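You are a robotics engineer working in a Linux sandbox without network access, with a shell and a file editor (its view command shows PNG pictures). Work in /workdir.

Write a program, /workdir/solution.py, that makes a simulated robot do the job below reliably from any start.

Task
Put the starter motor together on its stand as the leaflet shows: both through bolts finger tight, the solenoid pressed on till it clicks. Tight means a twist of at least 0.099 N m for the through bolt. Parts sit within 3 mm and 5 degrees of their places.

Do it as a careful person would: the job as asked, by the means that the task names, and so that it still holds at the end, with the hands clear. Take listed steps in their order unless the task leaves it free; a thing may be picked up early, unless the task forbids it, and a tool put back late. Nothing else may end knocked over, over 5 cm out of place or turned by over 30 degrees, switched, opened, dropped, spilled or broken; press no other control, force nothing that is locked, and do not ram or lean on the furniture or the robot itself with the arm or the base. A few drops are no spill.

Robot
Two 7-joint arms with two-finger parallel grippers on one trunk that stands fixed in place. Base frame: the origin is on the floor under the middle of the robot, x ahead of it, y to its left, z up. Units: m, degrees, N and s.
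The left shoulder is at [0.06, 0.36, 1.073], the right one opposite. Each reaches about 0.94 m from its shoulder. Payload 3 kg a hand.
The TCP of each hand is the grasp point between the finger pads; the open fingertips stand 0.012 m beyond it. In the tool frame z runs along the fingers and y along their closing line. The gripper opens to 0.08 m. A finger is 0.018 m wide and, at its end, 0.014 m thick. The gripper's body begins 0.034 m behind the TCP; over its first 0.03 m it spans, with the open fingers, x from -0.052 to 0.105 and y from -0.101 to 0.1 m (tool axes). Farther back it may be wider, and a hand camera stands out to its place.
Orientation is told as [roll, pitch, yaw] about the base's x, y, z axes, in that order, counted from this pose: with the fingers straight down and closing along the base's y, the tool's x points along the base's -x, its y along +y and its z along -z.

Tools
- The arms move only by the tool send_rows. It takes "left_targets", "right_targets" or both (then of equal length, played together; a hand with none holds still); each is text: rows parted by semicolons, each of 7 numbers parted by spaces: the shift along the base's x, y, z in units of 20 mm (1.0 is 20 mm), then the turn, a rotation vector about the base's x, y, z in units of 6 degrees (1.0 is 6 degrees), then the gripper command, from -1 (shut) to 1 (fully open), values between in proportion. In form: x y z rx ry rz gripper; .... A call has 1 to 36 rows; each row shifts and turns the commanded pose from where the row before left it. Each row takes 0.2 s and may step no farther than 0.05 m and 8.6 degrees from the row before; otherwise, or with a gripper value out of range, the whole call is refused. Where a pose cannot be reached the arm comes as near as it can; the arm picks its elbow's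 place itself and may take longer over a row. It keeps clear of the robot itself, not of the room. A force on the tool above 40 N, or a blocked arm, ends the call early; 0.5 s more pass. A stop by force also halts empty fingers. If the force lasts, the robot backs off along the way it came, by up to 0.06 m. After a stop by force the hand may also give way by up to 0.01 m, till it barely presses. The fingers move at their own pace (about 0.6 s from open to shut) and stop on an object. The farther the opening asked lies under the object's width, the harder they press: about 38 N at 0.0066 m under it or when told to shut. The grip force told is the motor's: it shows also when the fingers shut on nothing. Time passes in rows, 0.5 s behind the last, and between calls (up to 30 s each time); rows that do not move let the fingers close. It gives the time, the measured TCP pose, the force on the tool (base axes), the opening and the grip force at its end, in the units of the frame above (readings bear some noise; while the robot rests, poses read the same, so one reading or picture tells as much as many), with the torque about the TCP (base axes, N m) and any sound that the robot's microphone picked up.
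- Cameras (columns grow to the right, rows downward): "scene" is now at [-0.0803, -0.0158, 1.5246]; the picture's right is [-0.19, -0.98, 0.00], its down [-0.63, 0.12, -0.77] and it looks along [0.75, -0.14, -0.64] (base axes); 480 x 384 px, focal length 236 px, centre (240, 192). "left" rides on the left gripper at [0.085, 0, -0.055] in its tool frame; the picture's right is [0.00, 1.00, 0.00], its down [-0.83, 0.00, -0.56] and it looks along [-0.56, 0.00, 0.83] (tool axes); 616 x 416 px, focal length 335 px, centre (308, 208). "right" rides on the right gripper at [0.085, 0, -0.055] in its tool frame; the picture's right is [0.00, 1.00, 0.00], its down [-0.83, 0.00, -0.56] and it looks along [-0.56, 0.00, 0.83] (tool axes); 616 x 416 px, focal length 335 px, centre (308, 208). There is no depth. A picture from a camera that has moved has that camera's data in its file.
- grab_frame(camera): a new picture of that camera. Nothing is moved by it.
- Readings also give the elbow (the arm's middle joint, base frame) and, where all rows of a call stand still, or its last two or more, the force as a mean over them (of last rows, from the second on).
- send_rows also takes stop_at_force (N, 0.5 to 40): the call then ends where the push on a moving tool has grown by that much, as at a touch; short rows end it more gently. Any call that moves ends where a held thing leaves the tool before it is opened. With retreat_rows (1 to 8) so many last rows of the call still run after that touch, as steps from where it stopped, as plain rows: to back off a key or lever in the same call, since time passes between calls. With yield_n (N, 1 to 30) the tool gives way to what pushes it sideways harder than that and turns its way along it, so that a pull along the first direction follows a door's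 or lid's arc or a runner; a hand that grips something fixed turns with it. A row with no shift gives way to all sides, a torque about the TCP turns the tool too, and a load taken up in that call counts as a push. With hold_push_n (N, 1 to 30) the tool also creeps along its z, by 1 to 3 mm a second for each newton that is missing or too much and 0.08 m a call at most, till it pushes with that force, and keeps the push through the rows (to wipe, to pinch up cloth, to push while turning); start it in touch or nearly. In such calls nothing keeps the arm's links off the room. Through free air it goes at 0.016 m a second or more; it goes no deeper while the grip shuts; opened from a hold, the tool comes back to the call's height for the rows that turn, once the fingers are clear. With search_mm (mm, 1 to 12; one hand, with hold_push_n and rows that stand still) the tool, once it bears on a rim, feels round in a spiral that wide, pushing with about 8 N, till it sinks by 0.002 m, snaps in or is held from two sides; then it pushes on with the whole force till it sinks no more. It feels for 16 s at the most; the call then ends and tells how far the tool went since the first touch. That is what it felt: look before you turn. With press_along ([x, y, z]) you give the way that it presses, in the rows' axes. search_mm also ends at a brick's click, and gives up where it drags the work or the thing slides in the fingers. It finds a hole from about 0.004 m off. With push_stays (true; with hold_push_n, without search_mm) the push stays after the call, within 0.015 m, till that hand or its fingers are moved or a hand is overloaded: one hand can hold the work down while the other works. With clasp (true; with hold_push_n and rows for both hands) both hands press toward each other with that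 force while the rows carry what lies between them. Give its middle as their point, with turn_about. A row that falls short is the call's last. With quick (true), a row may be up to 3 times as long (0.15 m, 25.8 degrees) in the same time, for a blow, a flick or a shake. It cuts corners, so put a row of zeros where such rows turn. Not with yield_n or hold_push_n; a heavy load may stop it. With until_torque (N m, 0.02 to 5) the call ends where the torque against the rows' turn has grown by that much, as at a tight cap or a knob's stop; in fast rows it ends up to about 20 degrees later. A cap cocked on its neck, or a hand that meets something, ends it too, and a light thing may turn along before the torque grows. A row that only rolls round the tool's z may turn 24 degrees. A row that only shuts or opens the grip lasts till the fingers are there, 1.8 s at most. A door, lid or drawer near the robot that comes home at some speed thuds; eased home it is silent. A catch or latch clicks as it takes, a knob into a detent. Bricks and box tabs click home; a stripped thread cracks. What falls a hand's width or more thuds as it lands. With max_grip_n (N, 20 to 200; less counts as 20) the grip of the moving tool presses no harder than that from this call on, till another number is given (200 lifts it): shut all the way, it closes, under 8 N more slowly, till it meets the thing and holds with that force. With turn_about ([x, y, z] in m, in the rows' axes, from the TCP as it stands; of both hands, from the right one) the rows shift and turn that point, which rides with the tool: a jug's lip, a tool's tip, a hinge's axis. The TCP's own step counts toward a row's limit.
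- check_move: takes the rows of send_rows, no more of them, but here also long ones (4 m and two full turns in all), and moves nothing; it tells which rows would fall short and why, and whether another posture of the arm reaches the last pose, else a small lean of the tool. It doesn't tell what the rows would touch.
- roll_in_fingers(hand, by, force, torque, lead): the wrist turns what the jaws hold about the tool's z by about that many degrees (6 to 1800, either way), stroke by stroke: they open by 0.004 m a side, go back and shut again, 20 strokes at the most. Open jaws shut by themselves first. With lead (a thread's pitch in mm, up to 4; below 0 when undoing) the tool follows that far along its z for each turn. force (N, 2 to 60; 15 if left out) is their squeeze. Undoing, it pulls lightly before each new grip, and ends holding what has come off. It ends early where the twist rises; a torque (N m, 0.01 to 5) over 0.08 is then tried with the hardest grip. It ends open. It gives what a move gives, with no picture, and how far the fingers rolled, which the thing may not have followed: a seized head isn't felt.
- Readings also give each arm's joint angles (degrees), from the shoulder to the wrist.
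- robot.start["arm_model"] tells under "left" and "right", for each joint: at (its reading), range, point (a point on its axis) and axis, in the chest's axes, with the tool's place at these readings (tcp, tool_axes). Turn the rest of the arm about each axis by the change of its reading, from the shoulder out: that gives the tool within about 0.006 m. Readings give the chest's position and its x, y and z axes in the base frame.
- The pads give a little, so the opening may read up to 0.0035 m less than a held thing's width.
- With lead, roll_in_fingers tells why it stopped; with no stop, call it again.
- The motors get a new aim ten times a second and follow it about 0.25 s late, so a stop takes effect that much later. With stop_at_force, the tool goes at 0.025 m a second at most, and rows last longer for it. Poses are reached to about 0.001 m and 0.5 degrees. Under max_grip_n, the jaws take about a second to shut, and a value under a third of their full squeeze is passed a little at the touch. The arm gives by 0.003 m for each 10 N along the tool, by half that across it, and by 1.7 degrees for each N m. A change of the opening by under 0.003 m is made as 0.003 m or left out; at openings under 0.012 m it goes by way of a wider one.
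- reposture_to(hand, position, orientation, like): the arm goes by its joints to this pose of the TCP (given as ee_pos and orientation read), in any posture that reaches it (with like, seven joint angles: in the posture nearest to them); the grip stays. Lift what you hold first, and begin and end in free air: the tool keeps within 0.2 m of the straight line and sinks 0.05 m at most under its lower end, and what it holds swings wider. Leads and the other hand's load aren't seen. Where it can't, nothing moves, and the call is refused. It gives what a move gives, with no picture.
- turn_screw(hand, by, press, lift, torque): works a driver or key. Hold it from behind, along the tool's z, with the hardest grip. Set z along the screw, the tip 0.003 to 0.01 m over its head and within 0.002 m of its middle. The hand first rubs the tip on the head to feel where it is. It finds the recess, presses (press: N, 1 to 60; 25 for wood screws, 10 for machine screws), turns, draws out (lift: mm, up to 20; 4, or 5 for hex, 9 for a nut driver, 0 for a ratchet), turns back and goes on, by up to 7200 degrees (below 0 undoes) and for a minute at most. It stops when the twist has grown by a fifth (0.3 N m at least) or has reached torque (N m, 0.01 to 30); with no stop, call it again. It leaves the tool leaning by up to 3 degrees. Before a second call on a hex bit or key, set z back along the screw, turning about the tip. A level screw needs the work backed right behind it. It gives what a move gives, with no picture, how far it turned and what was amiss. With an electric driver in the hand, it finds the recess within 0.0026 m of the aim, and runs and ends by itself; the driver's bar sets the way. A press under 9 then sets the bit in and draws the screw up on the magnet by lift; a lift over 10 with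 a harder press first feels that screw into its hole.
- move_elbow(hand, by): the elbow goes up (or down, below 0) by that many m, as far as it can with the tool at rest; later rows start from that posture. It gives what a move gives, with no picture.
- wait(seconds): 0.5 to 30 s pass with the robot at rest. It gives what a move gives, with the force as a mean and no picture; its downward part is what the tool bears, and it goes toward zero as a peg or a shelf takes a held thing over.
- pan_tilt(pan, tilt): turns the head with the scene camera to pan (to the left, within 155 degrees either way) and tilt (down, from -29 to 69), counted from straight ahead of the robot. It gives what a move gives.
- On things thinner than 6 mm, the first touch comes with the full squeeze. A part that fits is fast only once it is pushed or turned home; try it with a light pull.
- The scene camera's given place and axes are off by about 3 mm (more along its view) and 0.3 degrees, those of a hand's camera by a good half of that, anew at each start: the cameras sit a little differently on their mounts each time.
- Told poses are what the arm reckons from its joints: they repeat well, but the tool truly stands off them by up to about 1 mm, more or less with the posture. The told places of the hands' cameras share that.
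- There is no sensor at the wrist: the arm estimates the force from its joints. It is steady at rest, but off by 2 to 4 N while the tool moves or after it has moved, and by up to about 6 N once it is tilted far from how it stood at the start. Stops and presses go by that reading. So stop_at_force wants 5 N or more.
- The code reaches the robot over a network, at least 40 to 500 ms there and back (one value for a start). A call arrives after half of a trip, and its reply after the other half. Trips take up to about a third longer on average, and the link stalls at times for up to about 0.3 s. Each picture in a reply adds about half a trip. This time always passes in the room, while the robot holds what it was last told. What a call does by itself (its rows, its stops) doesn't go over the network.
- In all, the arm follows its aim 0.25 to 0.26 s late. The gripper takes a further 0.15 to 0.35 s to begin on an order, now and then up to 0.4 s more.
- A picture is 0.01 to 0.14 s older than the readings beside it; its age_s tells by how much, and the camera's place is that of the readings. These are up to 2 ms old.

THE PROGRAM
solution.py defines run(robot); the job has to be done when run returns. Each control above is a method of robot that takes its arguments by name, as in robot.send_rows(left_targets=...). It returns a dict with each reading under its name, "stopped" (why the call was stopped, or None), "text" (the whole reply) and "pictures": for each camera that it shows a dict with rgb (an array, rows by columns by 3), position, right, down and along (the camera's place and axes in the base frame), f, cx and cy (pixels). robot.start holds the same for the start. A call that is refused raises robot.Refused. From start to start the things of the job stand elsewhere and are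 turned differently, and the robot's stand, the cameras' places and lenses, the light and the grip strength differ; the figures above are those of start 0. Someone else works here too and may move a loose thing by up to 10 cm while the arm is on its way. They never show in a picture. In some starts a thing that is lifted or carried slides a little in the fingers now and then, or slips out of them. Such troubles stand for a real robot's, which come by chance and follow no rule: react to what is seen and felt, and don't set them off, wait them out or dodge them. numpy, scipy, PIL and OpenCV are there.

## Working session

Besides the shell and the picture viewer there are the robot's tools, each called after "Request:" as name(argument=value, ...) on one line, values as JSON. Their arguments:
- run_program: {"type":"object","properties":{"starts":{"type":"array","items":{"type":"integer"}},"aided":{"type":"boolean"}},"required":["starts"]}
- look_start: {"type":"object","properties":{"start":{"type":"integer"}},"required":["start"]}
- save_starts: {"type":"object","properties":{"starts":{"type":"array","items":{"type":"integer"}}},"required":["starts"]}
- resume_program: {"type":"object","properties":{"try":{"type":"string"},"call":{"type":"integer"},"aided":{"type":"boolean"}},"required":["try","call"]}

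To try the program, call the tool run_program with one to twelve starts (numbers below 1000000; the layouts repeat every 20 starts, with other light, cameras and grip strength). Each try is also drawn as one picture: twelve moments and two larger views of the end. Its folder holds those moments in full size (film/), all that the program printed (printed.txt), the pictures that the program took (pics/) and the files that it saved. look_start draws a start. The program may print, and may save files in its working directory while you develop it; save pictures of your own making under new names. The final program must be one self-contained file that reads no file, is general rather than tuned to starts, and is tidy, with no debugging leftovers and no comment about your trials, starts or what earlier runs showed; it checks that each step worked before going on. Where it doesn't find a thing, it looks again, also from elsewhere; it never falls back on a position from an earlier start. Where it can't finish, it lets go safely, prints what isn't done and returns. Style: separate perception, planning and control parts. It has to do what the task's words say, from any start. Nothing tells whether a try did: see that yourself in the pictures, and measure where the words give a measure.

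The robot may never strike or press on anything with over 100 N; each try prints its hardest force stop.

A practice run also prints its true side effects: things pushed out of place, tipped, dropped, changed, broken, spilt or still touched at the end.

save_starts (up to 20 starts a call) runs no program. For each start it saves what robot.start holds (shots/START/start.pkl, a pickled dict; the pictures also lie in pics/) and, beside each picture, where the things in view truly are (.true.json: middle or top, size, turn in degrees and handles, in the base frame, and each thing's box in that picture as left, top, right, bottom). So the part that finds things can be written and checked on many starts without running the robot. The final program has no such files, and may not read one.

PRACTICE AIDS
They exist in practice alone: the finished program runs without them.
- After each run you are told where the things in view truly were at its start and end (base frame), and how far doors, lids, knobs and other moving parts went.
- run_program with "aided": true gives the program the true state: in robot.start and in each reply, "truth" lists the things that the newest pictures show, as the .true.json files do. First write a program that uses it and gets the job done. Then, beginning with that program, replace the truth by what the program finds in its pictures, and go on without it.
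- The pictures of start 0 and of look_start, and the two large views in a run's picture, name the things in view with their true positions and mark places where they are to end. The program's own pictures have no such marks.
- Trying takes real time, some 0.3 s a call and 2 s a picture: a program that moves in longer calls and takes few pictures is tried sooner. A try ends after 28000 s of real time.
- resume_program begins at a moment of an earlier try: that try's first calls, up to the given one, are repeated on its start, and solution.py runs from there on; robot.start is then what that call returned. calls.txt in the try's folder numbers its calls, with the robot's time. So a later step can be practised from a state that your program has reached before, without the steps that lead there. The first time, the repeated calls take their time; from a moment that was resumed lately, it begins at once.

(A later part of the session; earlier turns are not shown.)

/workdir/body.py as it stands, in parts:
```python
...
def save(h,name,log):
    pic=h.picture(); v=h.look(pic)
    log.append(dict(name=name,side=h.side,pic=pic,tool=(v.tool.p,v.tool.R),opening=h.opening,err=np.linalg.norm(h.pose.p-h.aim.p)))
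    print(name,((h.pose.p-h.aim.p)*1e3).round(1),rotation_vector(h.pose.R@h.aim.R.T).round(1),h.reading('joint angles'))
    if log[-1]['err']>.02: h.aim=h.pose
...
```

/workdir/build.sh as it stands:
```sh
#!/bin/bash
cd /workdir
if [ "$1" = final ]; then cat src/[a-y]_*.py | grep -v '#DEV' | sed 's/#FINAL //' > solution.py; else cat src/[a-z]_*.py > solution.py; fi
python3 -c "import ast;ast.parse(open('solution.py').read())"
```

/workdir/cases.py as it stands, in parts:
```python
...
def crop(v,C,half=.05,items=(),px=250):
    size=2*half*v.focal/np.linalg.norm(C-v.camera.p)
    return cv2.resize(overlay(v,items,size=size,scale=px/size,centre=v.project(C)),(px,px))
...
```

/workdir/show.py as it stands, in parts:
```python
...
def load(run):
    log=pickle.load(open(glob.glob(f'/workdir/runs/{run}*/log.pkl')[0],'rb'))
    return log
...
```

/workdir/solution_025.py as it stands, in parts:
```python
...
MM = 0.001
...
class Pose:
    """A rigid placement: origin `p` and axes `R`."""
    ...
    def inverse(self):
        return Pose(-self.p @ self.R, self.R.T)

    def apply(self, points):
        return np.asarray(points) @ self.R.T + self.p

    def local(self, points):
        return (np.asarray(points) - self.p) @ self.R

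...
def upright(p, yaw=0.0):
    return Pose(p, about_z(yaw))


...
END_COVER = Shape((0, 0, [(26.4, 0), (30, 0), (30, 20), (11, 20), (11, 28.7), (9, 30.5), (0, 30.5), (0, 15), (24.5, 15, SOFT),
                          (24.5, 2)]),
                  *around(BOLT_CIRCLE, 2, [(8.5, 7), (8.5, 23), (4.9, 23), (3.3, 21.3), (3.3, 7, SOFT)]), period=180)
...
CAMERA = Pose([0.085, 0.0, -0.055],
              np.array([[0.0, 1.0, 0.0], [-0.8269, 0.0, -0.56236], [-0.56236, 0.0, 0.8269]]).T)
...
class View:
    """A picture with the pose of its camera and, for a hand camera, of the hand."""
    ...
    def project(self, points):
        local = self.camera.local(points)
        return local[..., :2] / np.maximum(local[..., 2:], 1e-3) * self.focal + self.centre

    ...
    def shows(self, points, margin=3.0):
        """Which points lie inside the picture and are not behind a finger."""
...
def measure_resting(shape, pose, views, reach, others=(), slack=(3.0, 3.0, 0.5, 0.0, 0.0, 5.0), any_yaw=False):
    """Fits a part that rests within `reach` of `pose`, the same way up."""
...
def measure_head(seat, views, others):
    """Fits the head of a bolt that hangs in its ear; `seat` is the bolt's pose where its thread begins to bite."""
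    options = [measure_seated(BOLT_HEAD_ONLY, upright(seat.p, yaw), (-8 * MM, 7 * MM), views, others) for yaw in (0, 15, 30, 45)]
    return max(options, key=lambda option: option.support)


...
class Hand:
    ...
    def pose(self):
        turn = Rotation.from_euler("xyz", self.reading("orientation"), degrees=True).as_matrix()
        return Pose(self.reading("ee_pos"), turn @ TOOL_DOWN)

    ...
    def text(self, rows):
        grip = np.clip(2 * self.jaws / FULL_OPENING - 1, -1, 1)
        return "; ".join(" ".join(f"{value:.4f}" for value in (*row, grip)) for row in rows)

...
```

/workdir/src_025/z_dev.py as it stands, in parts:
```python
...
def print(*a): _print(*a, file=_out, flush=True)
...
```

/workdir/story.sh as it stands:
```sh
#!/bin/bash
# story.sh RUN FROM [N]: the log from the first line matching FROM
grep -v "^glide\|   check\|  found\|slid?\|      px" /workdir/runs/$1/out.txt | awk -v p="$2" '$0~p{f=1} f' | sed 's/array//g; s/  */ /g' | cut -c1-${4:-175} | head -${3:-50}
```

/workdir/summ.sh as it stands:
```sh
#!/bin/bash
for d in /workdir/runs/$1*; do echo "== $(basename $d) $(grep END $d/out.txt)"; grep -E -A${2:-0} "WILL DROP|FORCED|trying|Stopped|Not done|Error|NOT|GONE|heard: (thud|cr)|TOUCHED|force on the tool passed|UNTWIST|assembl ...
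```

```bash
cd /workdir; cat > endcheck.py <<'E'
"""endcheck.py RUN: for each start, crops of the motor from the program's own last pictures, and the bolt heads' height over the end cover"""
import sys, glob, json, numpy as np, cv2
from PIL import Image, ImageDraw
exec(open('solution_025.py').read())
tiles=[]
for d in sorted(glob.glob('runs/%s_start*'%sys.argv[1])):
    fs=sorted(glob.glob(d+'/pics/*.json'))[-19:]
    views=[]
    for f in fs:
        j=json.load(open(f)); j['rgb']=np.array(Image.open(f[:-4]+'png').convert('RGB'))
        R=Rotation.from_matrix(np.array([j[k] for k in('right','down','along')]).T).as_matrix()
        v=View(j,Pose(j['position'],R)); v.file=f; v.tool=v.camera@CAMERA.inverse(); v.opening=.08
        views.append(v)
    heads=np.array([[.729,-.12,.957],[.811,-.12,.957],[.77,-.12,.96]])
    good=[v for v in views if v.shows(heads,12).all() and v.camera.local(heads)[:,2].min()>.03]
    good.sort(key=lambda v:np.linalg.norm(v.camera.p-heads[2]))
    out=[]
    for v in good[:2]:
        c=measure_resting(END_COVER,upright((.7705,-.12,.924)),[v],4*MM,(),(3,3,2,.3,.3,2))
        r=[]
        for x in (-1,1):
            ear=upright(c.pose.apply([x*.041,0,-.096]))
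            h=measure_head(ear,[v],[(END_COVER,c.pose)])
            r.append('%.1f(%.2f)'%((h.pose.p[2]-ear.p[2])*1e3,h.support))
        out.append('cover %.2f heads %s'%(c.support,' '.join(r)))
    print(d[5:],len(good),out)
    row=[]
    for v,c,half in ((good[0] if good else views[-1],(.77,-.12,.945),.065),(views[-1],(.77,-.16,.885),.085)):
        px=v.project(np.array(c)); s=half*v.focal/np.linalg.norm(v.camera.p-c)
        im=Image.fromarray(v.rgb.astype('uint8')).crop((int(px[0]-s),int(px[1]-s),int(px[0]+s),int(px[1]+s))).resize((300,300),Image.LANCZOS).rotate(180)
        ImageDraw.Draw(im).text((3,3),d.split('start')[1],fill='yellow'); row.append(im)
    tiles.append(row)
W=Image.new('RGB',(300*5,600*((len(tiles)+4)//5)))
for i,(a,b) in enumerate(tiles): W.paste(a,(i%5*300,i//5*600)); W.paste(b,(i%5*300,i//5*600+300))
W.save('v/end.png')
E
python3 endcheck.py 025
```

```text
025_start60 4 ['cover 0.68 heads -5.8(0.73) -4.6(0.74)', 'cover 0.62 heads -4.7(0.77) -5.3(0.75)']
025_start61 6 ['cover 0.66 heads -4.8(0.80) -4.6(0.75)', 'cover 0.56 heads -3.8(0.70) -4.7(0.63)']
025_start62 5 ['cover 0.59 heads -4.2(0.66) -4.6(0.75)', 'cover 0.61 heads -4.4(0.76) -5.4(0.83)']
025_start63 4 ['cover 0.28 heads -3.5(0.54) -1.5(0.75)', 'cover 0.30 heads 5.0(0.15) 1.5(0.42)']
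025_start64 4 ['cover 0.59 heads -5.0(0.65) -5.1(0.70)', 'cover 0.10 heads -5.7(0.15) 5.9(0.20)']
025_start65 5 ['cover 0.64 heads -5.7(0.75) -5.2(0.69)', 'cover 0.55 heads -4.6(0.69) -4.9(0.64)']
025_start66 4 ['cover 0.58 heads -4.1(0.73) -5.0(0.66)', 'cover 0.60 heads -5.5(0.68) -5.6(0.71)']
025_start67 4 ['cover 0.57 heads -4.3(0.69) -5.0(0.61)', 'cover 0.47 heads 5.5(0.27) -4.9(0.70)']
025_start68 4 ['cover 0.54 heads -5.4(0.70) -5.5(0.64)', 'cover 0.47 heads 6.7(0.17) -5.2(0.64)']
025_start69 5 ['cover 0.61 heads -3.7(0.76) -4.6(0.74)', 'cover 0.55 heads -3.8(0.60) -4.5(0.66)']
```

View /workdir/v/end.png

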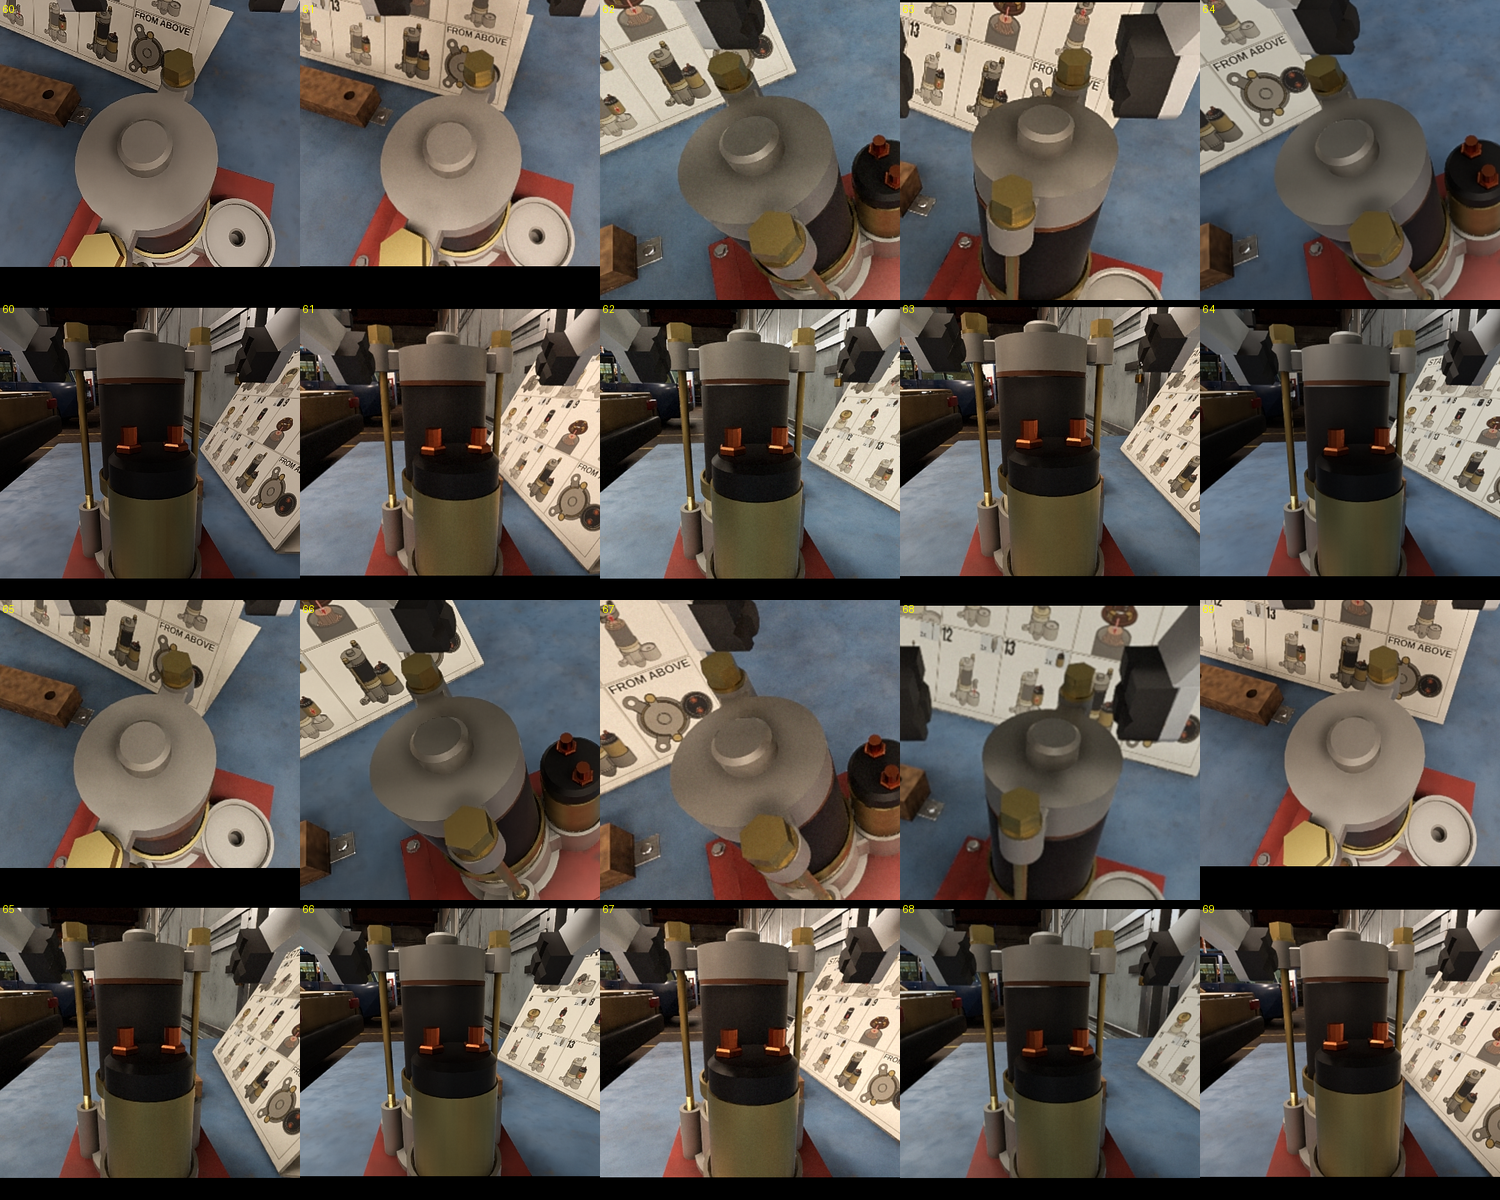

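```bash
cd /workdir
grep -h "heard" runs/02[2-4]_*/out.txt | grep -o "heard: [a-z ]*" | sort | uniq -c
for d in runs/02[2-4]_*; do awk '/=====/{p=$2" "$3} /heard: snap/{print p}' $d/out.txt; done | sed 's/ [0-9.]*$//' | sort | uniq -c
./build.sh; printf '\nDEV_SKIP = True\n' >> solution.py; tail -3 solution.py
```

```text
     11 heard: snap
     11 heard: thud
     11 solenoid
    print('END real %.0f' % (time.time() - DEV['t0']), 'calls', DEV['n'], 'views', len(DEV['log']))

DEV_SKIP = True
```

Request:
run_program(starts=[65,66,110,111,112,113,114,115,116,117,118,119], aided=true)

```text
start 65: the program ran to its end; ended at 750 s after 394 calls; force stops 1, the hardest at 40 N; side effects: none; picture: runs/026_start65/film.png
truly, at the start (base frame, m): pinion drive middle [0.643, 0.029, 0.763], turned -75.0 degrees; ring gear middle [0.616, 0.116, 0.752], turned -105.0 degrees; planet carrier middle [0.86, 0.06, 0.79], turned -90.0 degrees; planet gear middle [0.596, -0.063, 0.746], turned -80.0 degrees; planet gear middle [0.637, -0.072, 0.746], turned -62.0 degrees; planet gear middle [0.64, -0.274, 0.746], turned -116.0 degrees; gear cover middle [0.761, 0.188, 0.749], turned -87.0 degrees; armature middle [0.86, 0.14, 0.798], turned -90.0 degrees; field yoke middle [0.718, -0.283, 0.774], turned -73.0 degrees; brush holder middle [0.781, 0.031, 0.748], turned -71.0 degrees; end cover middle [0.642, -0.418, 0.755], turned -86.0 degrees; solenoid plunger middle [0.86, -0.305, 0.77], turned -90.0 degrees; through bolt middle [0.857, -0.36, 0.812], turned -90.0 degrees; through bolt middle [0.863, -0.415, 0.812], turned -90.0 degrees; solenoid middle [0.605, -0.332, 0.777], turned -59.0 degrees; starter nose housing middle [0.77, -0.142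, 0.79], turned -90.0 degrees
truly, at the end (base frame, m): ring gear middle [0.77, -0.121, 0.838], turned -126.0 degrees; gear cover middle [0.771, -0.121, 0.856], turned -109.0 degrees; armature middle [0.771, -0.121, 0.889], turned -113.0 degrees; field yoke middle [0.771, -0.121, 0.887], turned -95.0 degrees; brush holder middle [0.771, -0.121, 0.925], turned -90.0 degrees; end cover middle [0.771, -0.121, 0.939], turned -90.0 degrees; solenoid plunger middle [0.77, -0.179, 0.835], turned -38.0 degrees; through bolt middle [0.811, -0.12, 0.896], turned -74.0 degrees; through bolt middle [0.729, -0.121, 0.896], turned -89.0 degrees; solenoid middle [0.771, -0.179, 0.863], turned -89.0 degrees

start 66: the program ran to its end; ended at 1362 s after 715 calls; force stops 0; side effects: none; picture: runs/026_start66/film.png
truly, at the start (base frame, m): pinion drive middle [0.593, 0.008, 0.763], turned -69.0 degrees; ring gear middle [0.661, 0.189, 0.752], turned -57.0 degrees; planet carrier middle [0.86, 0.06, 0.79], turned -90.0 degrees; planet gear middle [0.573, -0.155, 0.746], turned -66.0 degrees; planet gear middle [0.6, -0.231, 0.746], turned -90.0 degrees; planet gear middle [0.589, -0.081, 0.746], turned -97.0 degrees; gear cover middle [0.778, 0.179, 0.749], turned -108.0 degrees; armature middle [0.86, 0.14, 0.798], turned -90.0 degrees; field yoke middle [0.718, -0.276, 0.774], turned -104.0 degrees; brush holder middle [0.742, 0.071, 0.748], turned -103.0 degrees; end cover middle [0.754, -0.386, 0.755], turned -67.0 degrees; solenoid plunger middle [0.86, -0.305, 0.77], turned -90.0 degrees; through bolt middle [0.857, -0.36, 0.812], turned -90.0 degrees; through bolt middle [0.863, -0.415, 0.812], turned -90.0 degrees; solenoid middle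 [0.631, -0.347, 0.777], turned -115.0 degrees; starter nose housing middle [0.77, -0.142, 0.79], turned -90.0 degrees
truly, at the end (base frame, m): ring gear middle [0.771, -0.12, 0.838], turned -120.0 degrees; gear cover middle [0.772, -0.12, 0.856], turned -128.0 degrees; field yoke middle [0.772, -0.12, 0.887], turned -125.0 degrees; brush holder middle [0.771, -0.12, 0.925], turned -90.0 degrees; end cover middle [0.771, -0.12, 0.939], turned -89.0 degrees; through bolt middle [0.729, -0.12, 0.896], turned -90.0 degrees; through bolt middle [0.811, -0.119, 0.896], turned 52.0 degrees; solenoid middle [0.771, -0.178, 0.863], turned -90.0 degrees

start 110: the program ran to its end; ended at 821 s after 407 calls; force stops 0; side effects: none; picture: runs/026_start110/film.png
truly, at the start (base frame, m): pinion drive middle [0.577, 0.05, 0.763], turned -79.0 degrees; ring gear middle [0.672, 0.032, 0.752], turned -87.0 degrees; planet carrier middle [0.86, 0.06, 0.79], turned -90.0 degrees; planet gear middle [0.679, -0.17, 0.746], turned -71.0 degrees; planet gear middle [0.653, -0.043, 0.746], turned -110.0 degrees; planet gear middle [0.628, -0.22, 0.746], turned -113.0 degrees; gear cover middle [0.769, 0.143, 0.749], turned -107.0 degrees; armature middle [0.86, 0.14, 0.798], turned -90.0 degrees; field yoke middle [0.781, -0.271, 0.774], turned -61.0 degrees; brush holder middle [0.786, 0.021, 0.748], turned -70.0 degrees; end cover middle [0.638, -0.398, 0.755], turned -56.0 degrees; solenoid plunger middle [0.86, -0.305, 0.77], turned -90.0 degrees; through bolt middle [0.857, -0.36, 0.812], turned -90.0 degrees; through bolt middle [0.863, -0.415, 0.812], turned -90.0 degrees; solenoid middle [0.67, -0.272, 0.777], turned -101.0 degrees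; starter nose housing middle [0.77, -0.142, 0.79], turned -90.0 degrees
truly, at the end (base frame, m): ring gear middle [0.771, -0.121, 0.838], turned -124.0 degrees; gear cover middle [0.772, -0.121, 0.856], turned -130.0 degrees; armature middle [0.772, -0.121, 0.889], turned -113.0 degrees; field yoke middle [0.772, -0.121, 0.887], turned -1.0 degrees; brush holder middle [0.772, -0.121, 0.925], turned -90.0 degrees; end cover middle [0.771, -0.121, 0.939], turned -89.0 degrees; solenoid plunger middle [0.771, -0.179, 0.835], turned -23.0 degrees; through bolt middle [0.812, -0.12, 0.896], turned -76.0 degrees; through bolt middle [0.73, -0.121, 0.896], turned -90.0 degrees; solenoid middle [0.771, -0.178, 0.863], turned -89.0 degrees

start 111: the program ran to its end; ended at 808 s after 372 calls; force stops 0; side effects: none; picture: runs/026_start111/film.png
truly, at the start (base frame, m): pinion drive middle [0.649, 0.053, 0.763], turned -92.0 degrees; ring gear middle [0.62, 0.131, 0.752], turned -122.0 degrees; planet carrier middle [0.86, 0.06, 0.79], turned -90.0 degrees; planet gear middle [0.616, -0.05, 0.746], turned -76.0 degrees; planet gear middle [0.677, -0.162, 0.746], turned -99.0 degrees; planet gear middle [0.653, -0.118, 0.746], turned -101.0 degrees; gear cover middle [0.766, 0.189, 0.749], turned -104.0 degrees; armature middle [0.86, 0.14, 0.798], turned -90.0 degrees; field yoke middle [0.746, -0.282, 0.774], turned -65.0 degrees; brush holder middle [0.731, 0.011, 0.748], turned -59.0 degrees; end cover middle [0.616, -0.378, 0.755], turned -121.0 degrees; solenoid plunger middle [0.86, -0.305, 0.77], turned -90.0 degrees; through bolt middle [0.857, -0.36, 0.812], turned -90.0 degrees; through bolt middle [0.863, -0.415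, 0.812], turned -90.0 degrees; solenoid middle [0.632, -0.239, 0.777], turned -117.0 degrees; starter nose housing middle [0.77, -0.142, 0.79], turned -90.0 degrees
truly, at the end (base frame, m): ring gear middle [0.77, -0.12, 0.838], turned -152.0 degrees; gear cover middle [0.77, -0.12, 0.856], turned -127.0 degrees; armature middle [0.771, -0.12, 0.889], turned -112.0 degrees; field yoke middle [0.77, -0.121, 0.887], turned -43.0 degrees; brush holder middle [0.771, -0.121, 0.925], turned -91.0 degrees; end cover middle [0.77, -0.121, 0.939], turned -91.0 degrees; solenoid plunger middle [0.771, -0.178, 0.835], turned -37.0 degrees; through bolt middle [0.811, -0.12, 0.896], turned -74.0 degrees; through bolt middle [0.729, -0.12, 0.896], turned -90.0 degrees; solenoid middle [0.77, -0.178, 0.863], turned -90.0 degrees

start 112: the program ran to its end; ended at 882 s after 470 calls; force stops 0; side effects: none; picture: runs/026_start112/film.png
truly, at the start (base frame, m): pinion drive middle [0.571, -0.089, 0.763], turned -101.0 degrees; ring gear middle [0.601, 0.174, 0.752], turned -89.0 degrees; planet carrier middle [0.86, 0.06, 0.79], turned -90.0 degrees; planet gear middle [0.624, -0.061, 0.746], turned -81.0 degrees; planet gear middle [0.663, -0.198, 0.746], turned -54.0 degrees; planet gear middle [0.668, -0.072, 0.746], turned -121.0 degrees; gear cover middle [0.633, 0.043, 0.749], turned -75.0 degrees; armature middle [0.86, 0.14, 0.798], turned -90.0 degrees; field yoke middle [0.772, -0.267, 0.774], turned -94.0 degrees; brush holder middle [0.737, 0.028, 0.748], turned -101.0 degrees; end cover middle [0.651, -0.363, 0.755], turned -72.0 degrees; solenoid plunger middle [0.86, -0.305, 0.77], turned -90.0 degrees; through bolt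 middle [0.857, -0.36, 0.812], turned -90.0 degrees; through bolt middle [0.863, -0.415, 0.812], turned -90.0 degrees; solenoid middle [0.621, -0.267, 0.777], turned -125.0 degrees
truly, at the end (base frame, m): ring gear middle [0.77, -0.119, 0.838], turned -116.0 degrees; gear cover middle [0.769, -0.119, 0.856], turned -112.0 degrees; armature middle [0.769, -0.118, 0.889], turned -114.0 degrees; field yoke middle [0.769, -0.118, 0.887], turned -29.0 degrees; brush holder middle [0.769, -0.118, 0.925], turned -89.0 degrees; end cover middle [0.769, -0.119, 0.939], turned -90.0 degrees; solenoid plunger middle [0.77, -0.178, 0.835], turned -23.0 degrees; through bolt middle [0.811, -0.12, 0.896], turned -83.0 degrees; through bolt middle [0.729, -0.12, 0.896], turned -90.0 degrees; solenoid middle [0.77, -0.178, 0.863], turned -89.0 degrees

start 113: the program ran to its end; ended at 765 s after 429 calls; force stops 0; side effects: none; picture: runs/026_start113/film.png
truly, at the start (base frame, m): pinion drive middle [0.667, 0.026, 0.763], turned -101.0 degrees; ring gear middle [0.591, 0.082, 0.752], turned -80.0 degrees; planet carrier middle [0.86, 0.06, 0.79], turned -90.0 degrees; planet gear middle [0.684, -0.062, 0.746], turned -116.0 degrees; planet gear middle [0.573, -0.165, 0.746], turned -66.0 degrees; planet gear middle [0.652, -0.212, 0.746], turned -129.0 degrees; gear cover middle [0.763, 0.191, 0.749], turned -97.0 degrees; armature middle [0.86, 0.14, 0.798], turned -90.0 degrees; field yoke middle [0.731, -0.279, 0.774], turned -109.0 degrees; brush holder middle [0.76, 0.024, 0.748], turned -114.0 degrees; end cover middle [0.745, -0.418, 0.755], turned -87.0 degrees; solenoid plunger middle [0.86, -0.305, 0.77], turned -90.0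 degrees; through bolt middle [0.857, -0.36, 0.812], turned -90.0 degrees; through bolt middle [0.863, -0.415, 0.812], turned -90.0 degrees; solenoid middle [0.602, -0.265, 0.777], turned -85.0 degrees; starter nose housing middle [0.77, -0.142, 0.79], turned -90.0 degrees
truly, at the end (base frame, m): ring gear middle [0.77, -0.12, 0.838], turned -101.0 degrees; gear cover middle [0.77, -0.12, 0.856], turned -111.0 degrees; armature middle [0.77, -0.12, 0.889], turned -112.0 degrees; field yoke middle [0.771, -0.12, 0.887], turned -124.0 degrees; brush holder middle [0.771, -0.119, 0.925], turned -90.0 degrees; end cover middle [0.771, -0.12, 0.939], turned -89.0 degrees; solenoid plunger middle [0.771, -0.178, 0.835], turned -38.0 degrees; through bolt middle [0.73, -0.121, 0.896], turned -89.0 degrees; solenoid middle [0.771, -0.178, 0.863], turned -89.0 degrees

start 114: the program ran to its end; ended at 737 s after 379 calls; force stops 1, the hardest at 51 N; side effects: none; picture: runs/026_start114/film.png
truly, at the start (base frame, m): pinion drive middle [0.589, 0.052, 0.763], turned -70.0 degrees; ring gear middle [0.594, 0.154, 0.752], turned -70.0 degrees; planet carrier middle [0.86, 0.06, 0.79], turned -90.0 degrees; planet gear middle [0.665, -0.158, 0.746], turned -119.0 degrees; planet gear middle [0.579, -0.112, 0.746], turned -88.0 degrees; planet gear middle [0.657, -0.09, 0.746], turned -112.0 degrees; gear cover middle [0.733, 0.18, 0.749], turned -66.0 degrees; armature middle [0.86, 0.14, 0.798], turned -90.0 degrees; field yoke middle [0.75, -0.313, 0.774], turned -77.0 degrees; brush holder middle [0.674, 0.025, 0.748], turned -61.0 degrees; end cover middle [0.701, -0.418, 0.755], turned -107.0 degrees; solenoid plunger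 middle [0.86, -0.305, 0.77], turned -90.0 degrees; through bolt middle [0.857, -0.36, 0.812], turned -90.0 degrees; through bolt middle [0.863, -0.415, 0.812], turned -90.0 degrees; solenoid middle [0.597, -0.279, 0.777], turned -114.0 degrees; starter nose housing middle [0.77, -0.142, 0.79], turned -90.0 degrees
truly, at the end (base frame, m): ring gear middle [0.771, -0.12, 0.838], turned -99.0 degrees; gear cover middle [0.77, -0.12, 0.856], turned -87.0 degrees; armature middle [0.77, -0.12, 0.889], turned -112.0 degrees; field yoke middle [0.771, -0.12, 0.887], turned -69.0 degrees; brush holder middle [0.771, -0.12, 0.925], turned -89.0 degrees; end cover middle [0.77, -0.12, 0.939], turned -90.0 degrees; solenoid plunger middle [0.771, -0.178, 0.835], turned -38.0 degrees; through bolt middle [0.729, -0.121, 0.896], turned -90.0 degrees; through bolt middle [0.811, -0.12, 0.896], turned -82.0 degrees; solenoid middle [0.771, -0.178, 0.863], turned -89.0 degrees

start 115: the program ran to its end; ended at 954 s after 446 calls; force stops 0; side effects: none; picture: runs/026_start115/film.png
truly, at the start (base frame, m): pinion drive middle [0.674, 0.026, 0.763], turned -104.0 degrees; ring gear middle [0.589, 0.136, 0.752], turned -79.0 degrees; planet carrier middle [0.86, 0.06, 0.79], turned -90.0 degrees; planet gear middle [0.603, -0.008, 0.746], turned -74.0 degrees; planet gear middle [0.635, -0.055, 0.746], turned -67.0 degrees; planet gear middle [0.671, -0.11, 0.746], turned -117.0 degrees; gear cover middle [0.741, 0.199, 0.749], turned -78.0 degrees; armature middle [0.86, 0.14, 0.798], turned -90.0 degrees; field yoke middle [0.739, -0.308, 0.774], turned -115.0 degrees; brush holder middle [0.766, 0.026, 0.748], turned -101.0 degrees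; end cover middle [0.615, -0.385, 0.755], turned -59.0 degrees; solenoid plunger middle [0.86, -0.305, 0.77], turned -90.0 degrees; through bolt middle [0.857, -0.36, 0.812], turned -90.0 degrees; through bolt middle [0.863, -0.415, 0.812], turned -90.0 degrees; solenoid middle [0.638, -0.26, 0.777], turned -107.0 degrees; starter nose housing middle [0.77, -0.142, 0.79], turned -90.0 degrees
truly, at the end (base frame, m): ring gear middle [0.771, -0.12, 0.838], turned -109.0 degrees; gear cover middle [0.772, -0.12, 0.856], turned -100.0 degrees; armature middle [0.772, -0.12, 0.889], turned -112.0 degrees; field yoke middle [0.771, -0.12, 0.887], turned -106.0 degrees; brush holder middle [0.771, -0.12, 0.925], turned -89.0 degrees; end cover middle [0.771, -0.12, 0.939], turned -89.0 degrees; solenoid plunger middle [0.772, -0.178, 0.835], turned -38.0 degrees; through bolt middle [0.812, -0.12, 0.896], turned -88.0 degrees; through bolt middle [0.73, -0.121, 0.896], turned -89.0 degrees; solenoid middle [0.771, -0.178, 0.863], turned -89.0 degrees

start 116: the program ran to its end; ended at 977 s after 440 calls; force stops 0; side effects: none; picture: runs/026_start116/film.png
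truly, at the start (base frame, m): pinion drive middle [0.653, 0.049, 0.763], turned -119.0 degrees; ring gear middle [0.629, 0.169, 0.752], turned -74.0 degrees; planet carrier middle [0.86, 0.06, 0.79], turned -90.0 degrees; planet gear middle [0.608, -0.079, 0.746], turned -104.0 degrees; planet gear middle [0.634, -0.25, 0.746], turned -82.0 degrees; planet gear middle [0.679, -0.273, 0.746], turned -124.0 degrees; gear cover middle [0.77, 0.173, 0.749], turned -72.0 degrees; armature middle [0.86, 0.14, 0.798], turned -90.0 degrees; field yoke middle [0.754, -0.262, 0.774], turned -85.0 degrees; brush holder middle [0.756, 0.059, 0.748], turned -98.0 degrees; end cover middle [0.656, -0.419, 0.755], turned -88.0 degrees; solenoid plunger middle [0.86, -0.305, 0.77], turned -90.0 degrees; through bolt middle [0.857, -0.36, 0.812], turned -90.0 degrees; through bolt middle [0.863, -0.415, 0.812], turned -90.0 degrees; solenoid middle [0.67, -0.187, 0.777], turned -80.0 degrees; starter nose housing middle [0.77, -0.142, 0.79], turned -90.0 degrees
truly, at the end (base frame, m): ring gear middle [0.77, -0.119, 0.838], turned -104.0 degrees; gear cover middle [0.77, -0.119, 0.856], turned -95.0 degrees; armature middle [0.77, -0.118, 0.889], turned -113.0 degrees; field yoke middle [0.771, -0.119, 0.887], turned -122.0 degrees; brush holder middle [0.77, -0.118, 0.925], turned -90.0 degrees; end cover middle [0.77, -0.119, 0.939], turned -91.0 degrees; solenoid plunger middle [0.77, -0.178, 0.835], turned -38.0 degrees; through bolt middle [0.729, -0.12, 0.896], turned -90.0 degrees; through bolt middle [0.811, -0.12, 0.896], turned -73.0 degrees; solenoid middle [0.769, -0.178, 0.863], turned -90.0 degrees

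start 117: the program ran to its end; ended at 715 s after 394 calls; force stops 0; side effects: none; picture: runs/026_start117/film.png
truly, at the start (base frame, m): pinion drive middle [0.593, 0.009, 0.763], turned -60.0 degrees; ring gear middle [0.601, 0.176, 0.752], turned -94.0 degrees; planet carrier middle [0.86, 0.06, 0.79], turned -90.0 degrees; planet gear middle [0.622, -0.086, 0.746], turned -108.0 degrees; planet gear middle [0.655, -0.02, 0.746], turned -110.0 degrees; planet gear middle [0.663, -0.256, 0.746], turned -100.0 degrees; gear cover middle [0.778, 0.191, 0.749], turned -79.0 degrees; armature middle [0.86, 0.14, 0.798], turned -90.0 degrees; field yoke middle [0.754, -0.305, 0.774], turned -107.0 degrees; brush holder middle [0.76, 0.043, 0.748], turned -72.0 degrees; end cover middle [0.77, -0.406, 0.755], turned -110.0 degrees; solenoid plunger middle [0.86, -0.305, 0.77], turned -90.0 degrees; through bolt middle [0.857, -0.36, 0.812], turned -90.0 degrees; through bolt middle [0.863, -0.415, 0.812], turned -90.0 degrees; solenoid middle [0.633, -0.329, 0.777], turned -120.0 degrees; starter nose housing middle [0.77, -0.142, 0.79], turned -90.0 degrees
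truly, at the end (base frame, m): ring gear middle [0.771, -0.119, 0.838], turned -124.0 degrees; gear cover middle [0.771, -0.119, 0.856], turned -94.0 degrees; armature middle [0.771, -0.119, 0.889], turned -113.0 degrees; field yoke middle [0.771, -0.118, 0.887], turned -85.0 degrees; brush holder middle [0.771, -0.118, 0.925], turned -91.0 degrees; end cover middle [0.771, -0.118, 0.939], turned -88.0 degrees; solenoid plunger middle [0.77, -0.177, 0.835], turned -22.0 degrees; through bolt middle [0.729, -0.12, 0.896], turned -91.0 degrees; through bolt middle [0.812, -0.118, 0.896], turned -74.0 degrees; solenoid middle [0.77, -0.177, 0.863], turned -89.0 degrees

start 118: the program ran to its end; ended at 822 s after 440 calls; force stops 0; side effects: none; picture: runs/026_start118/film.png
truly, at the start (base frame, m): pinion drive middle [0.666, 0.067, 0.763], turned -94.0 degrees; ring gear middle [0.609, 0.149, 0.752], turned -68.0 degrees; planet carrier middle [0.86, 0.06, 0.79], turned -90.0 degrees; planet gear middle [0.617, -0.018, 0.746], turned -92.0 degrees; planet gear middle [0.682, -0.008, 0.746], turned -68.0 degrees; planet gear middle [0.68, -0.267, 0.746], turned -125.0 degrees; gear cover middle [0.763, 0.198, 0.749], turned -62.0 degrees; armature middle [0.86, 0.14, 0.798], turned -90.0 degrees; field yoke middle [0.779, -0.281, 0.774], turned -60.0 degrees; brush holder middle [0.765, 0.014, 0.748], turned -73.0 degrees; end cover middle [0.659, -0.386, 0.755], turned -124.0 degrees; solenoid plunger middle [0.86, -0.305, 0.77], turned -90.0 degrees; through bolt middle [0.857, -0.36, 0.812], turned -90.0 degrees; through bolt middle [0.863, -0.415, 0.812], turned -90.0 degrees; solenoid middle [0.606, -0.236, 0.777], turned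 -56.0 degrees; starter nose housing middle [0.77, -0.142, 0.79], turned -90.0 degrees
truly, at the end (base frame, m): ring gear middle [0.771, -0.12, 0.838], turned -97.0 degrees; gear cover middle [0.772, -0.12, 0.856], turned -99.0 degrees; field yoke middle [0.772, -0.12, 0.887], turned -23.0 degrees; brush holder middle [0.772, -0.12, 0.925], turned -90.0 degrees; end cover middle [0.773, -0.12, 0.939], turned -91.0 degrees; through bolt middle [0.732, -0.12, 0.896], turned -76.0 degrees; solenoid middle [0.771, -0.178, 0.863], turned -89.0 degrees

start 119: the program ran to its end; ended at 702 s after 396 calls; force stops 0; side effects: none; picture: runs/026_start119/film.png
truly, at the start (base frame, m): pinion drive middle [0.621, 0.016, 0.763], turned -73.0 degrees; ring gear middle [0.635, 0.146, 0.752], turned -75.0 degrees; planet carrier middle [0.86, 0.06, 0.79], turned -90.0 degrees; planet gear middle [0.681, -0.048, 0.746], turned -92.0 degrees; planet gear middle [0.583, -0.101, 0.746], turned -111.0 degrees; planet gear middle [0.663, -0.107, 0.746], turned -118.0 degrees; gear cover middle [0.761, 0.148, 0.749], turned -128.0 degrees; armature middle [0.86, 0.14, 0.798], turned -90.0 degrees; field yoke middle [0.7, -0.263, 0.774], turned -83.0 degrees; brush holder middle [0.753, 0.013, 0.748], turned -102.0 degrees; end cover middle [0.727, -0.415, 0.755], turned -61.0 degrees; solenoid plunger middle [0.86, -0.305, 0.77], turned -90.0 degrees; through bolt middle [0.857, -0.36, 0.812], turned -90.0 degrees; through bolt middle [0.863, -0.415, 0.812], turned -90.0 degrees; solenoid middle [0.578, -0.27, 0.777], turned -89.0 degrees; starter nose housing middle [0.77, -0.142, 0.79], turned -90.0 degrees
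truly, at the end (base frame, m): ring gear middle [0.77, -0.121, 0.838], turned -105.0 degrees; gear cover middle [0.77, -0.12, 0.856], turned -150.0 degrees; armature middle [0.77, -0.12, 0.889], turned -112.0 degrees; field yoke middle [0.77, -0.121, 0.887], turned -90.0 degrees; brush holder middle [0.77, -0.121, 0.925], turned -89.0 degrees; end cover middle [0.77, -0.121, 0.939], turned -90.0 degrees; solenoid plunger middle [0.771, -0.179, 0.835], turned -38.0 degrees; through bolt middle [0.729, -0.121, 0.896], turned -80.0 degrees; solenoid middle [0.771, -0.179, 0.863], turned -88.0 degrees
```

```bash
cd /workdir; cp solution_025.py solution.py; bash summ.sh 026 | grep -v UNTWIST
```

```text
== 026_start110 END real 1021 calls 407 views 116
The starter motor is assembled.
== 026_start111 END real 1005 calls 372 views 106
The starter motor is assembled.
== 026_start112 END real 1108 calls 470 views 138
ring gear: it slipped out of the fingers; trying again.
planet gear: the jaws did not close on it; trying again.
The starter motor is assembled.
== 026_start113 END real 996 calls 429 views 126
planet gear: it is hard to get at and has been looked at again; trying again.
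The starter motor is assembled.
== 026_start114 END real 922 calls 379 views 111
   TEXT ['heard: snap', 'stopped in row 10 (right hand): the force on the tool passed its limit at 51 N (the readings are from after the stop); the commanded pose is now 
The starter motor is assembled.
== 026_start115 END real 1195 calls 446 views 129
gear cover: the jaws did not close on it; trying again.
through bolt: it is not in its seat; trying again.
through bolt: it does not come free; trying again.
The starter motor is assembled.
== 026_start116 END real 1296 calls 440 views 132
The starter motor is assembled.
== 026_start117 END real 983 calls 394 views 117
The starter motor is assembled.
== 026_start118 END real 1097 calls 440 views 131
through bolt: it slipped out of the fingers; trying again.
The starter motor is assembled.
== 026_start119 END real 932 calls 396 views 115
The starter motor is assembled.
== 026_start65 END real 971 calls 394 views 115
   TEXT ['heard: snap', 'stopped in row 8 (right hand): the force on the tool passed its limit at 40 N (the readings are from after the stop); the commanded pose is now t
The starter motor is assembled.
== 026_start66 END real 1774 calls 715 views 199
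ring gear: it slipped out of the fingers; trying again.
   TEXT ['heard: thud', 'stopped in row 7 (right hand): the held thing left the tool; the commanded pose is now the measured one']
field yoke: it slipped out of the fingers; trying again.
      2 brush holder: it slipped out of the fingers; trying again.
      2 through bolt: it is not in its seat; trying again.
      4 through bolt: it does not come free; trying again.
   TEXT ['heard: thud']
The starter motor is assembled.
```

```bash
cd /workdir; grep -A400 "===== solenoid [0-9]" runs/026_start114/out.txt | grep -v "   check\|slid?\|      px\|^glide" | sed 's/array//g; s/  */ /g' | cut -c1-330 | tail -22; echo ----; ./story.sh 026_start115 "===== gear cover" 14; echo ----; ./story.sh 026_start112 "===== planet gear" 70 | grep -B7 -A5 "did not close"
```

```text
===== solenoid 646.8
plan solenoid tilt 0 right pick [ 596.1 -278.5 796.8] [ 0.31 0.53 -0.79] swing 51 w 42.0 place [ 770.1 -177.5 882.8] [ 0.07 0.61 -0.79] swing 69 cost 88 real 831
UNTWIST right [-5.3, -15.7, -6.1, 139.1, -1.7, 56.5, -10.0]
 fit 102 yaw solenoid moved [ 0.1 -0.1 -0.6] [ 0. -0. -0.3] sup 0.65/766 at [ 596.2 -278.6 739.2] yaw -23.4
 fit 103 hover solenoid moved [-0.2 0.1 -0.6] [-0. -0. 0.] sup 0.51/549 at [ 595.9 -278.5 738.6] yaw -23.4
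grip [ 0.3 0.1 -0.5] 42.0 0.0434 29.7 [ 1.2 -1.6 0.5]
 fit 104 held solenoid moved [-0.1 -1. 0.7] [ 0.9 0.2 -0. ] sup 0.53/503 at [ 769.4 -178.5 883.6] yaw -0.1
 fit 104 base nose housing moved [-0. -0.1 -0. ] [-0.1 0.1 -0. ] sup 0.74/530 at [ 769.9 -119.6 826.9] yaw 0.2
 fit 105 held solenoid moved [-0. -0.1 0.1] [ 0.2 0. -0. ] sup 0.54/502 at [ 769.8 -177.1 866.4] yaw -0.1
down True [ 0.1 -0.7 0.9] [ 0.3 -1.7 -3.9] 0.0434
 TRUTH solenoid [0.771, -0.177, 0.865] [0.827, 0.902] yaw -90.0 tilt 1
 fit 106 seated colour 0.75 solenoid moved [-0. -0.2 -0.3] [0.2 0.4 0.2] sup 0.51/530 at [ 769.8 -177.6 825.6] yaw 0.4
 TRUTH solenoid [0.771, -0.179, 0.864] [0.827, 0.901] yaw -90.0 tilt 0
 fit 108 yaw solenoid moved [ 0.5 -0.4 1. ] [-0. 0. -0.8] sup 0.52/623 at [ 770.3 -178. 826.6] yaw -0.4
===== solenoid 707.8
plan solenoid tilt 0 right pick [ 770.3 -178. 883.6] [ 0.09 0.66 -0.74] swing 68 w 42.0 place [ 770.1 -177.6 882.8] [ 0.08 0.66 -0.74] swing 69 cost 113 real 879
 fit 110 base solenoid moved [-0.1 -1.3 0.1] [ 0. 0. -0.] sup 0.50/542 at [ 770.2 -179.3 826.7] yaw -0.4
grip [ 0.1 -0.7 -0.4] 42.0 0.043 30.3 [ 1.4 -1.5 0.6]
 TEXT ['heard: snap', 'stopped in row 10 (right hand): the force on the tool passed its limit at 51 N (the readings are from after the stop); the commanded pose is now the measured one']
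 TRUTH solenoid [0.771, -0.178, 0.863] [0.826, 0.9] yaw -89.0 tilt 0
The starter motor is assembled.
END real 922 calls 379 views 111
----
===== gear cover 339.3
plan gear cover tilt 0 left pick [740.8 199.9 765.9] [ 0.42 -0.11 -0.9 ] swing -2 w 22.0 place [ 770.1 -119.7 873. ] [ 0.38 -0.22 -0.9 ] swing 4 cost 62 real 500
 fit 50 hover gear cover moved [ 0.3 -1.3 0.7] [ 0. -0. 0.] sup 0.74/1017 at [741.1 198.6 740.5] yaw -0.0
grip [ 0.6 0.5 -0.9] 22.0 0.0 17.2 [-1.4 1.4 -0.2]
gear cover: the jaws did not close on it; trying again.
SETBACK at call 175 [('left', ([741.7, 200.3, 814.8]), 0.036), ('right', ([ 500.7, -450. , 1050.1]), 0.08)]
 TRUTH gear cover [0.728, 0.251, 0.749] [0.74, 0.759] yaw -78.0 tilt 0
===== gear cover 369.0
 likely gear cover [([727.6, 251.7, 749.5]), ([720.8, 243.2, 766.4])]
 fit 57 close 0.58 tilt 0 gear cover moved [0. 0. 0.] [0. 0. 0.] sup 0.84/1929 at [728. 251.1 740.2] yaw 84.6
plan gear cover tilt 0 left pick [728. 251.1 766.2] [ 0.43 -0.06 -0.9 ] swing 2 w 22.0 place [ 770.1 -119.7 873. ] [ 0.38 -0.22 -0.9 ] swing 4 cost 62 real 570
 fit 61 hover gear cover moved [-0.2 -0.3 0.4] [ 0. -0. 0.] sup 0.76/1022 at [727.7 250.7 740.6] yaw 84.6
grip [ 0.2 -0.1 -0.4] 22.0 0.0212 25.2 [-0.1 3. 1.3]
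 fit 62 held gear cover moved [-0.1 -0.2 -0.2] [ 0.1 0.3 -0. ] sup 0.70/746 at [ 771. -118.6 891.2] yaw 62.4
----
 TRUTH planet gear [0.762, -0.131, 0.85] [0.844, 0.857] yaw -29.0 tilt 1
 fit 46 seated colour 0.75 planet gear moved [-0.1 -0.7 0.6] [0. 0. 0.] sup 0.58/59 at [ 761.8 -131.7 836.7] yaw 52.5
 TRUTH planet gear [0.762, -0.131, 0.842] [0.836, 0.849] yaw -29.0 tilt 0
===== planet gear 303.3
plan planet gear tilt 0 left pick [668.9 -72.6 762.6] [ 0.35 -0.14 -0.93] swing 13 w 17.0 place [ 762.7 -107.4 867.6] [ 0.23 -0.3 -0.93] swing -19 cost 86 real 449
 fit 48 hover planet gear moved [-2.8 1.2 -0. ] [-0. 0. 0.] sup 0.49/121 at [666.1 -71.4 740.1] yaw -0.0
grip [-0.2 0.4 -0.6] 17.0 0.0 20.6 [ 1.5 0.9 -0.6]
planet gear: the jaws did not close on it; trying again.
SETBACK at call 171 [('left', ([669. , -72.4, 812.9]), 0.0309), ('right', ([ 500.1, -449.7, 1050.6]), 0.0798)]
 TRUTH planet gear [0.762, -0.131, 0.842] [0.836, 0.849] yaw -29.0 tilt 0
 TRUTH planet gear [0.663, -0.198, 0.746] [0.74, 0.753] yaw -54.0 tilt 0
 TRUTH planet gear [0.573, -0.041, 0.746] [0.74, 0.753] yaw -124.0 tilt 0
===== planet gear 330.5
```

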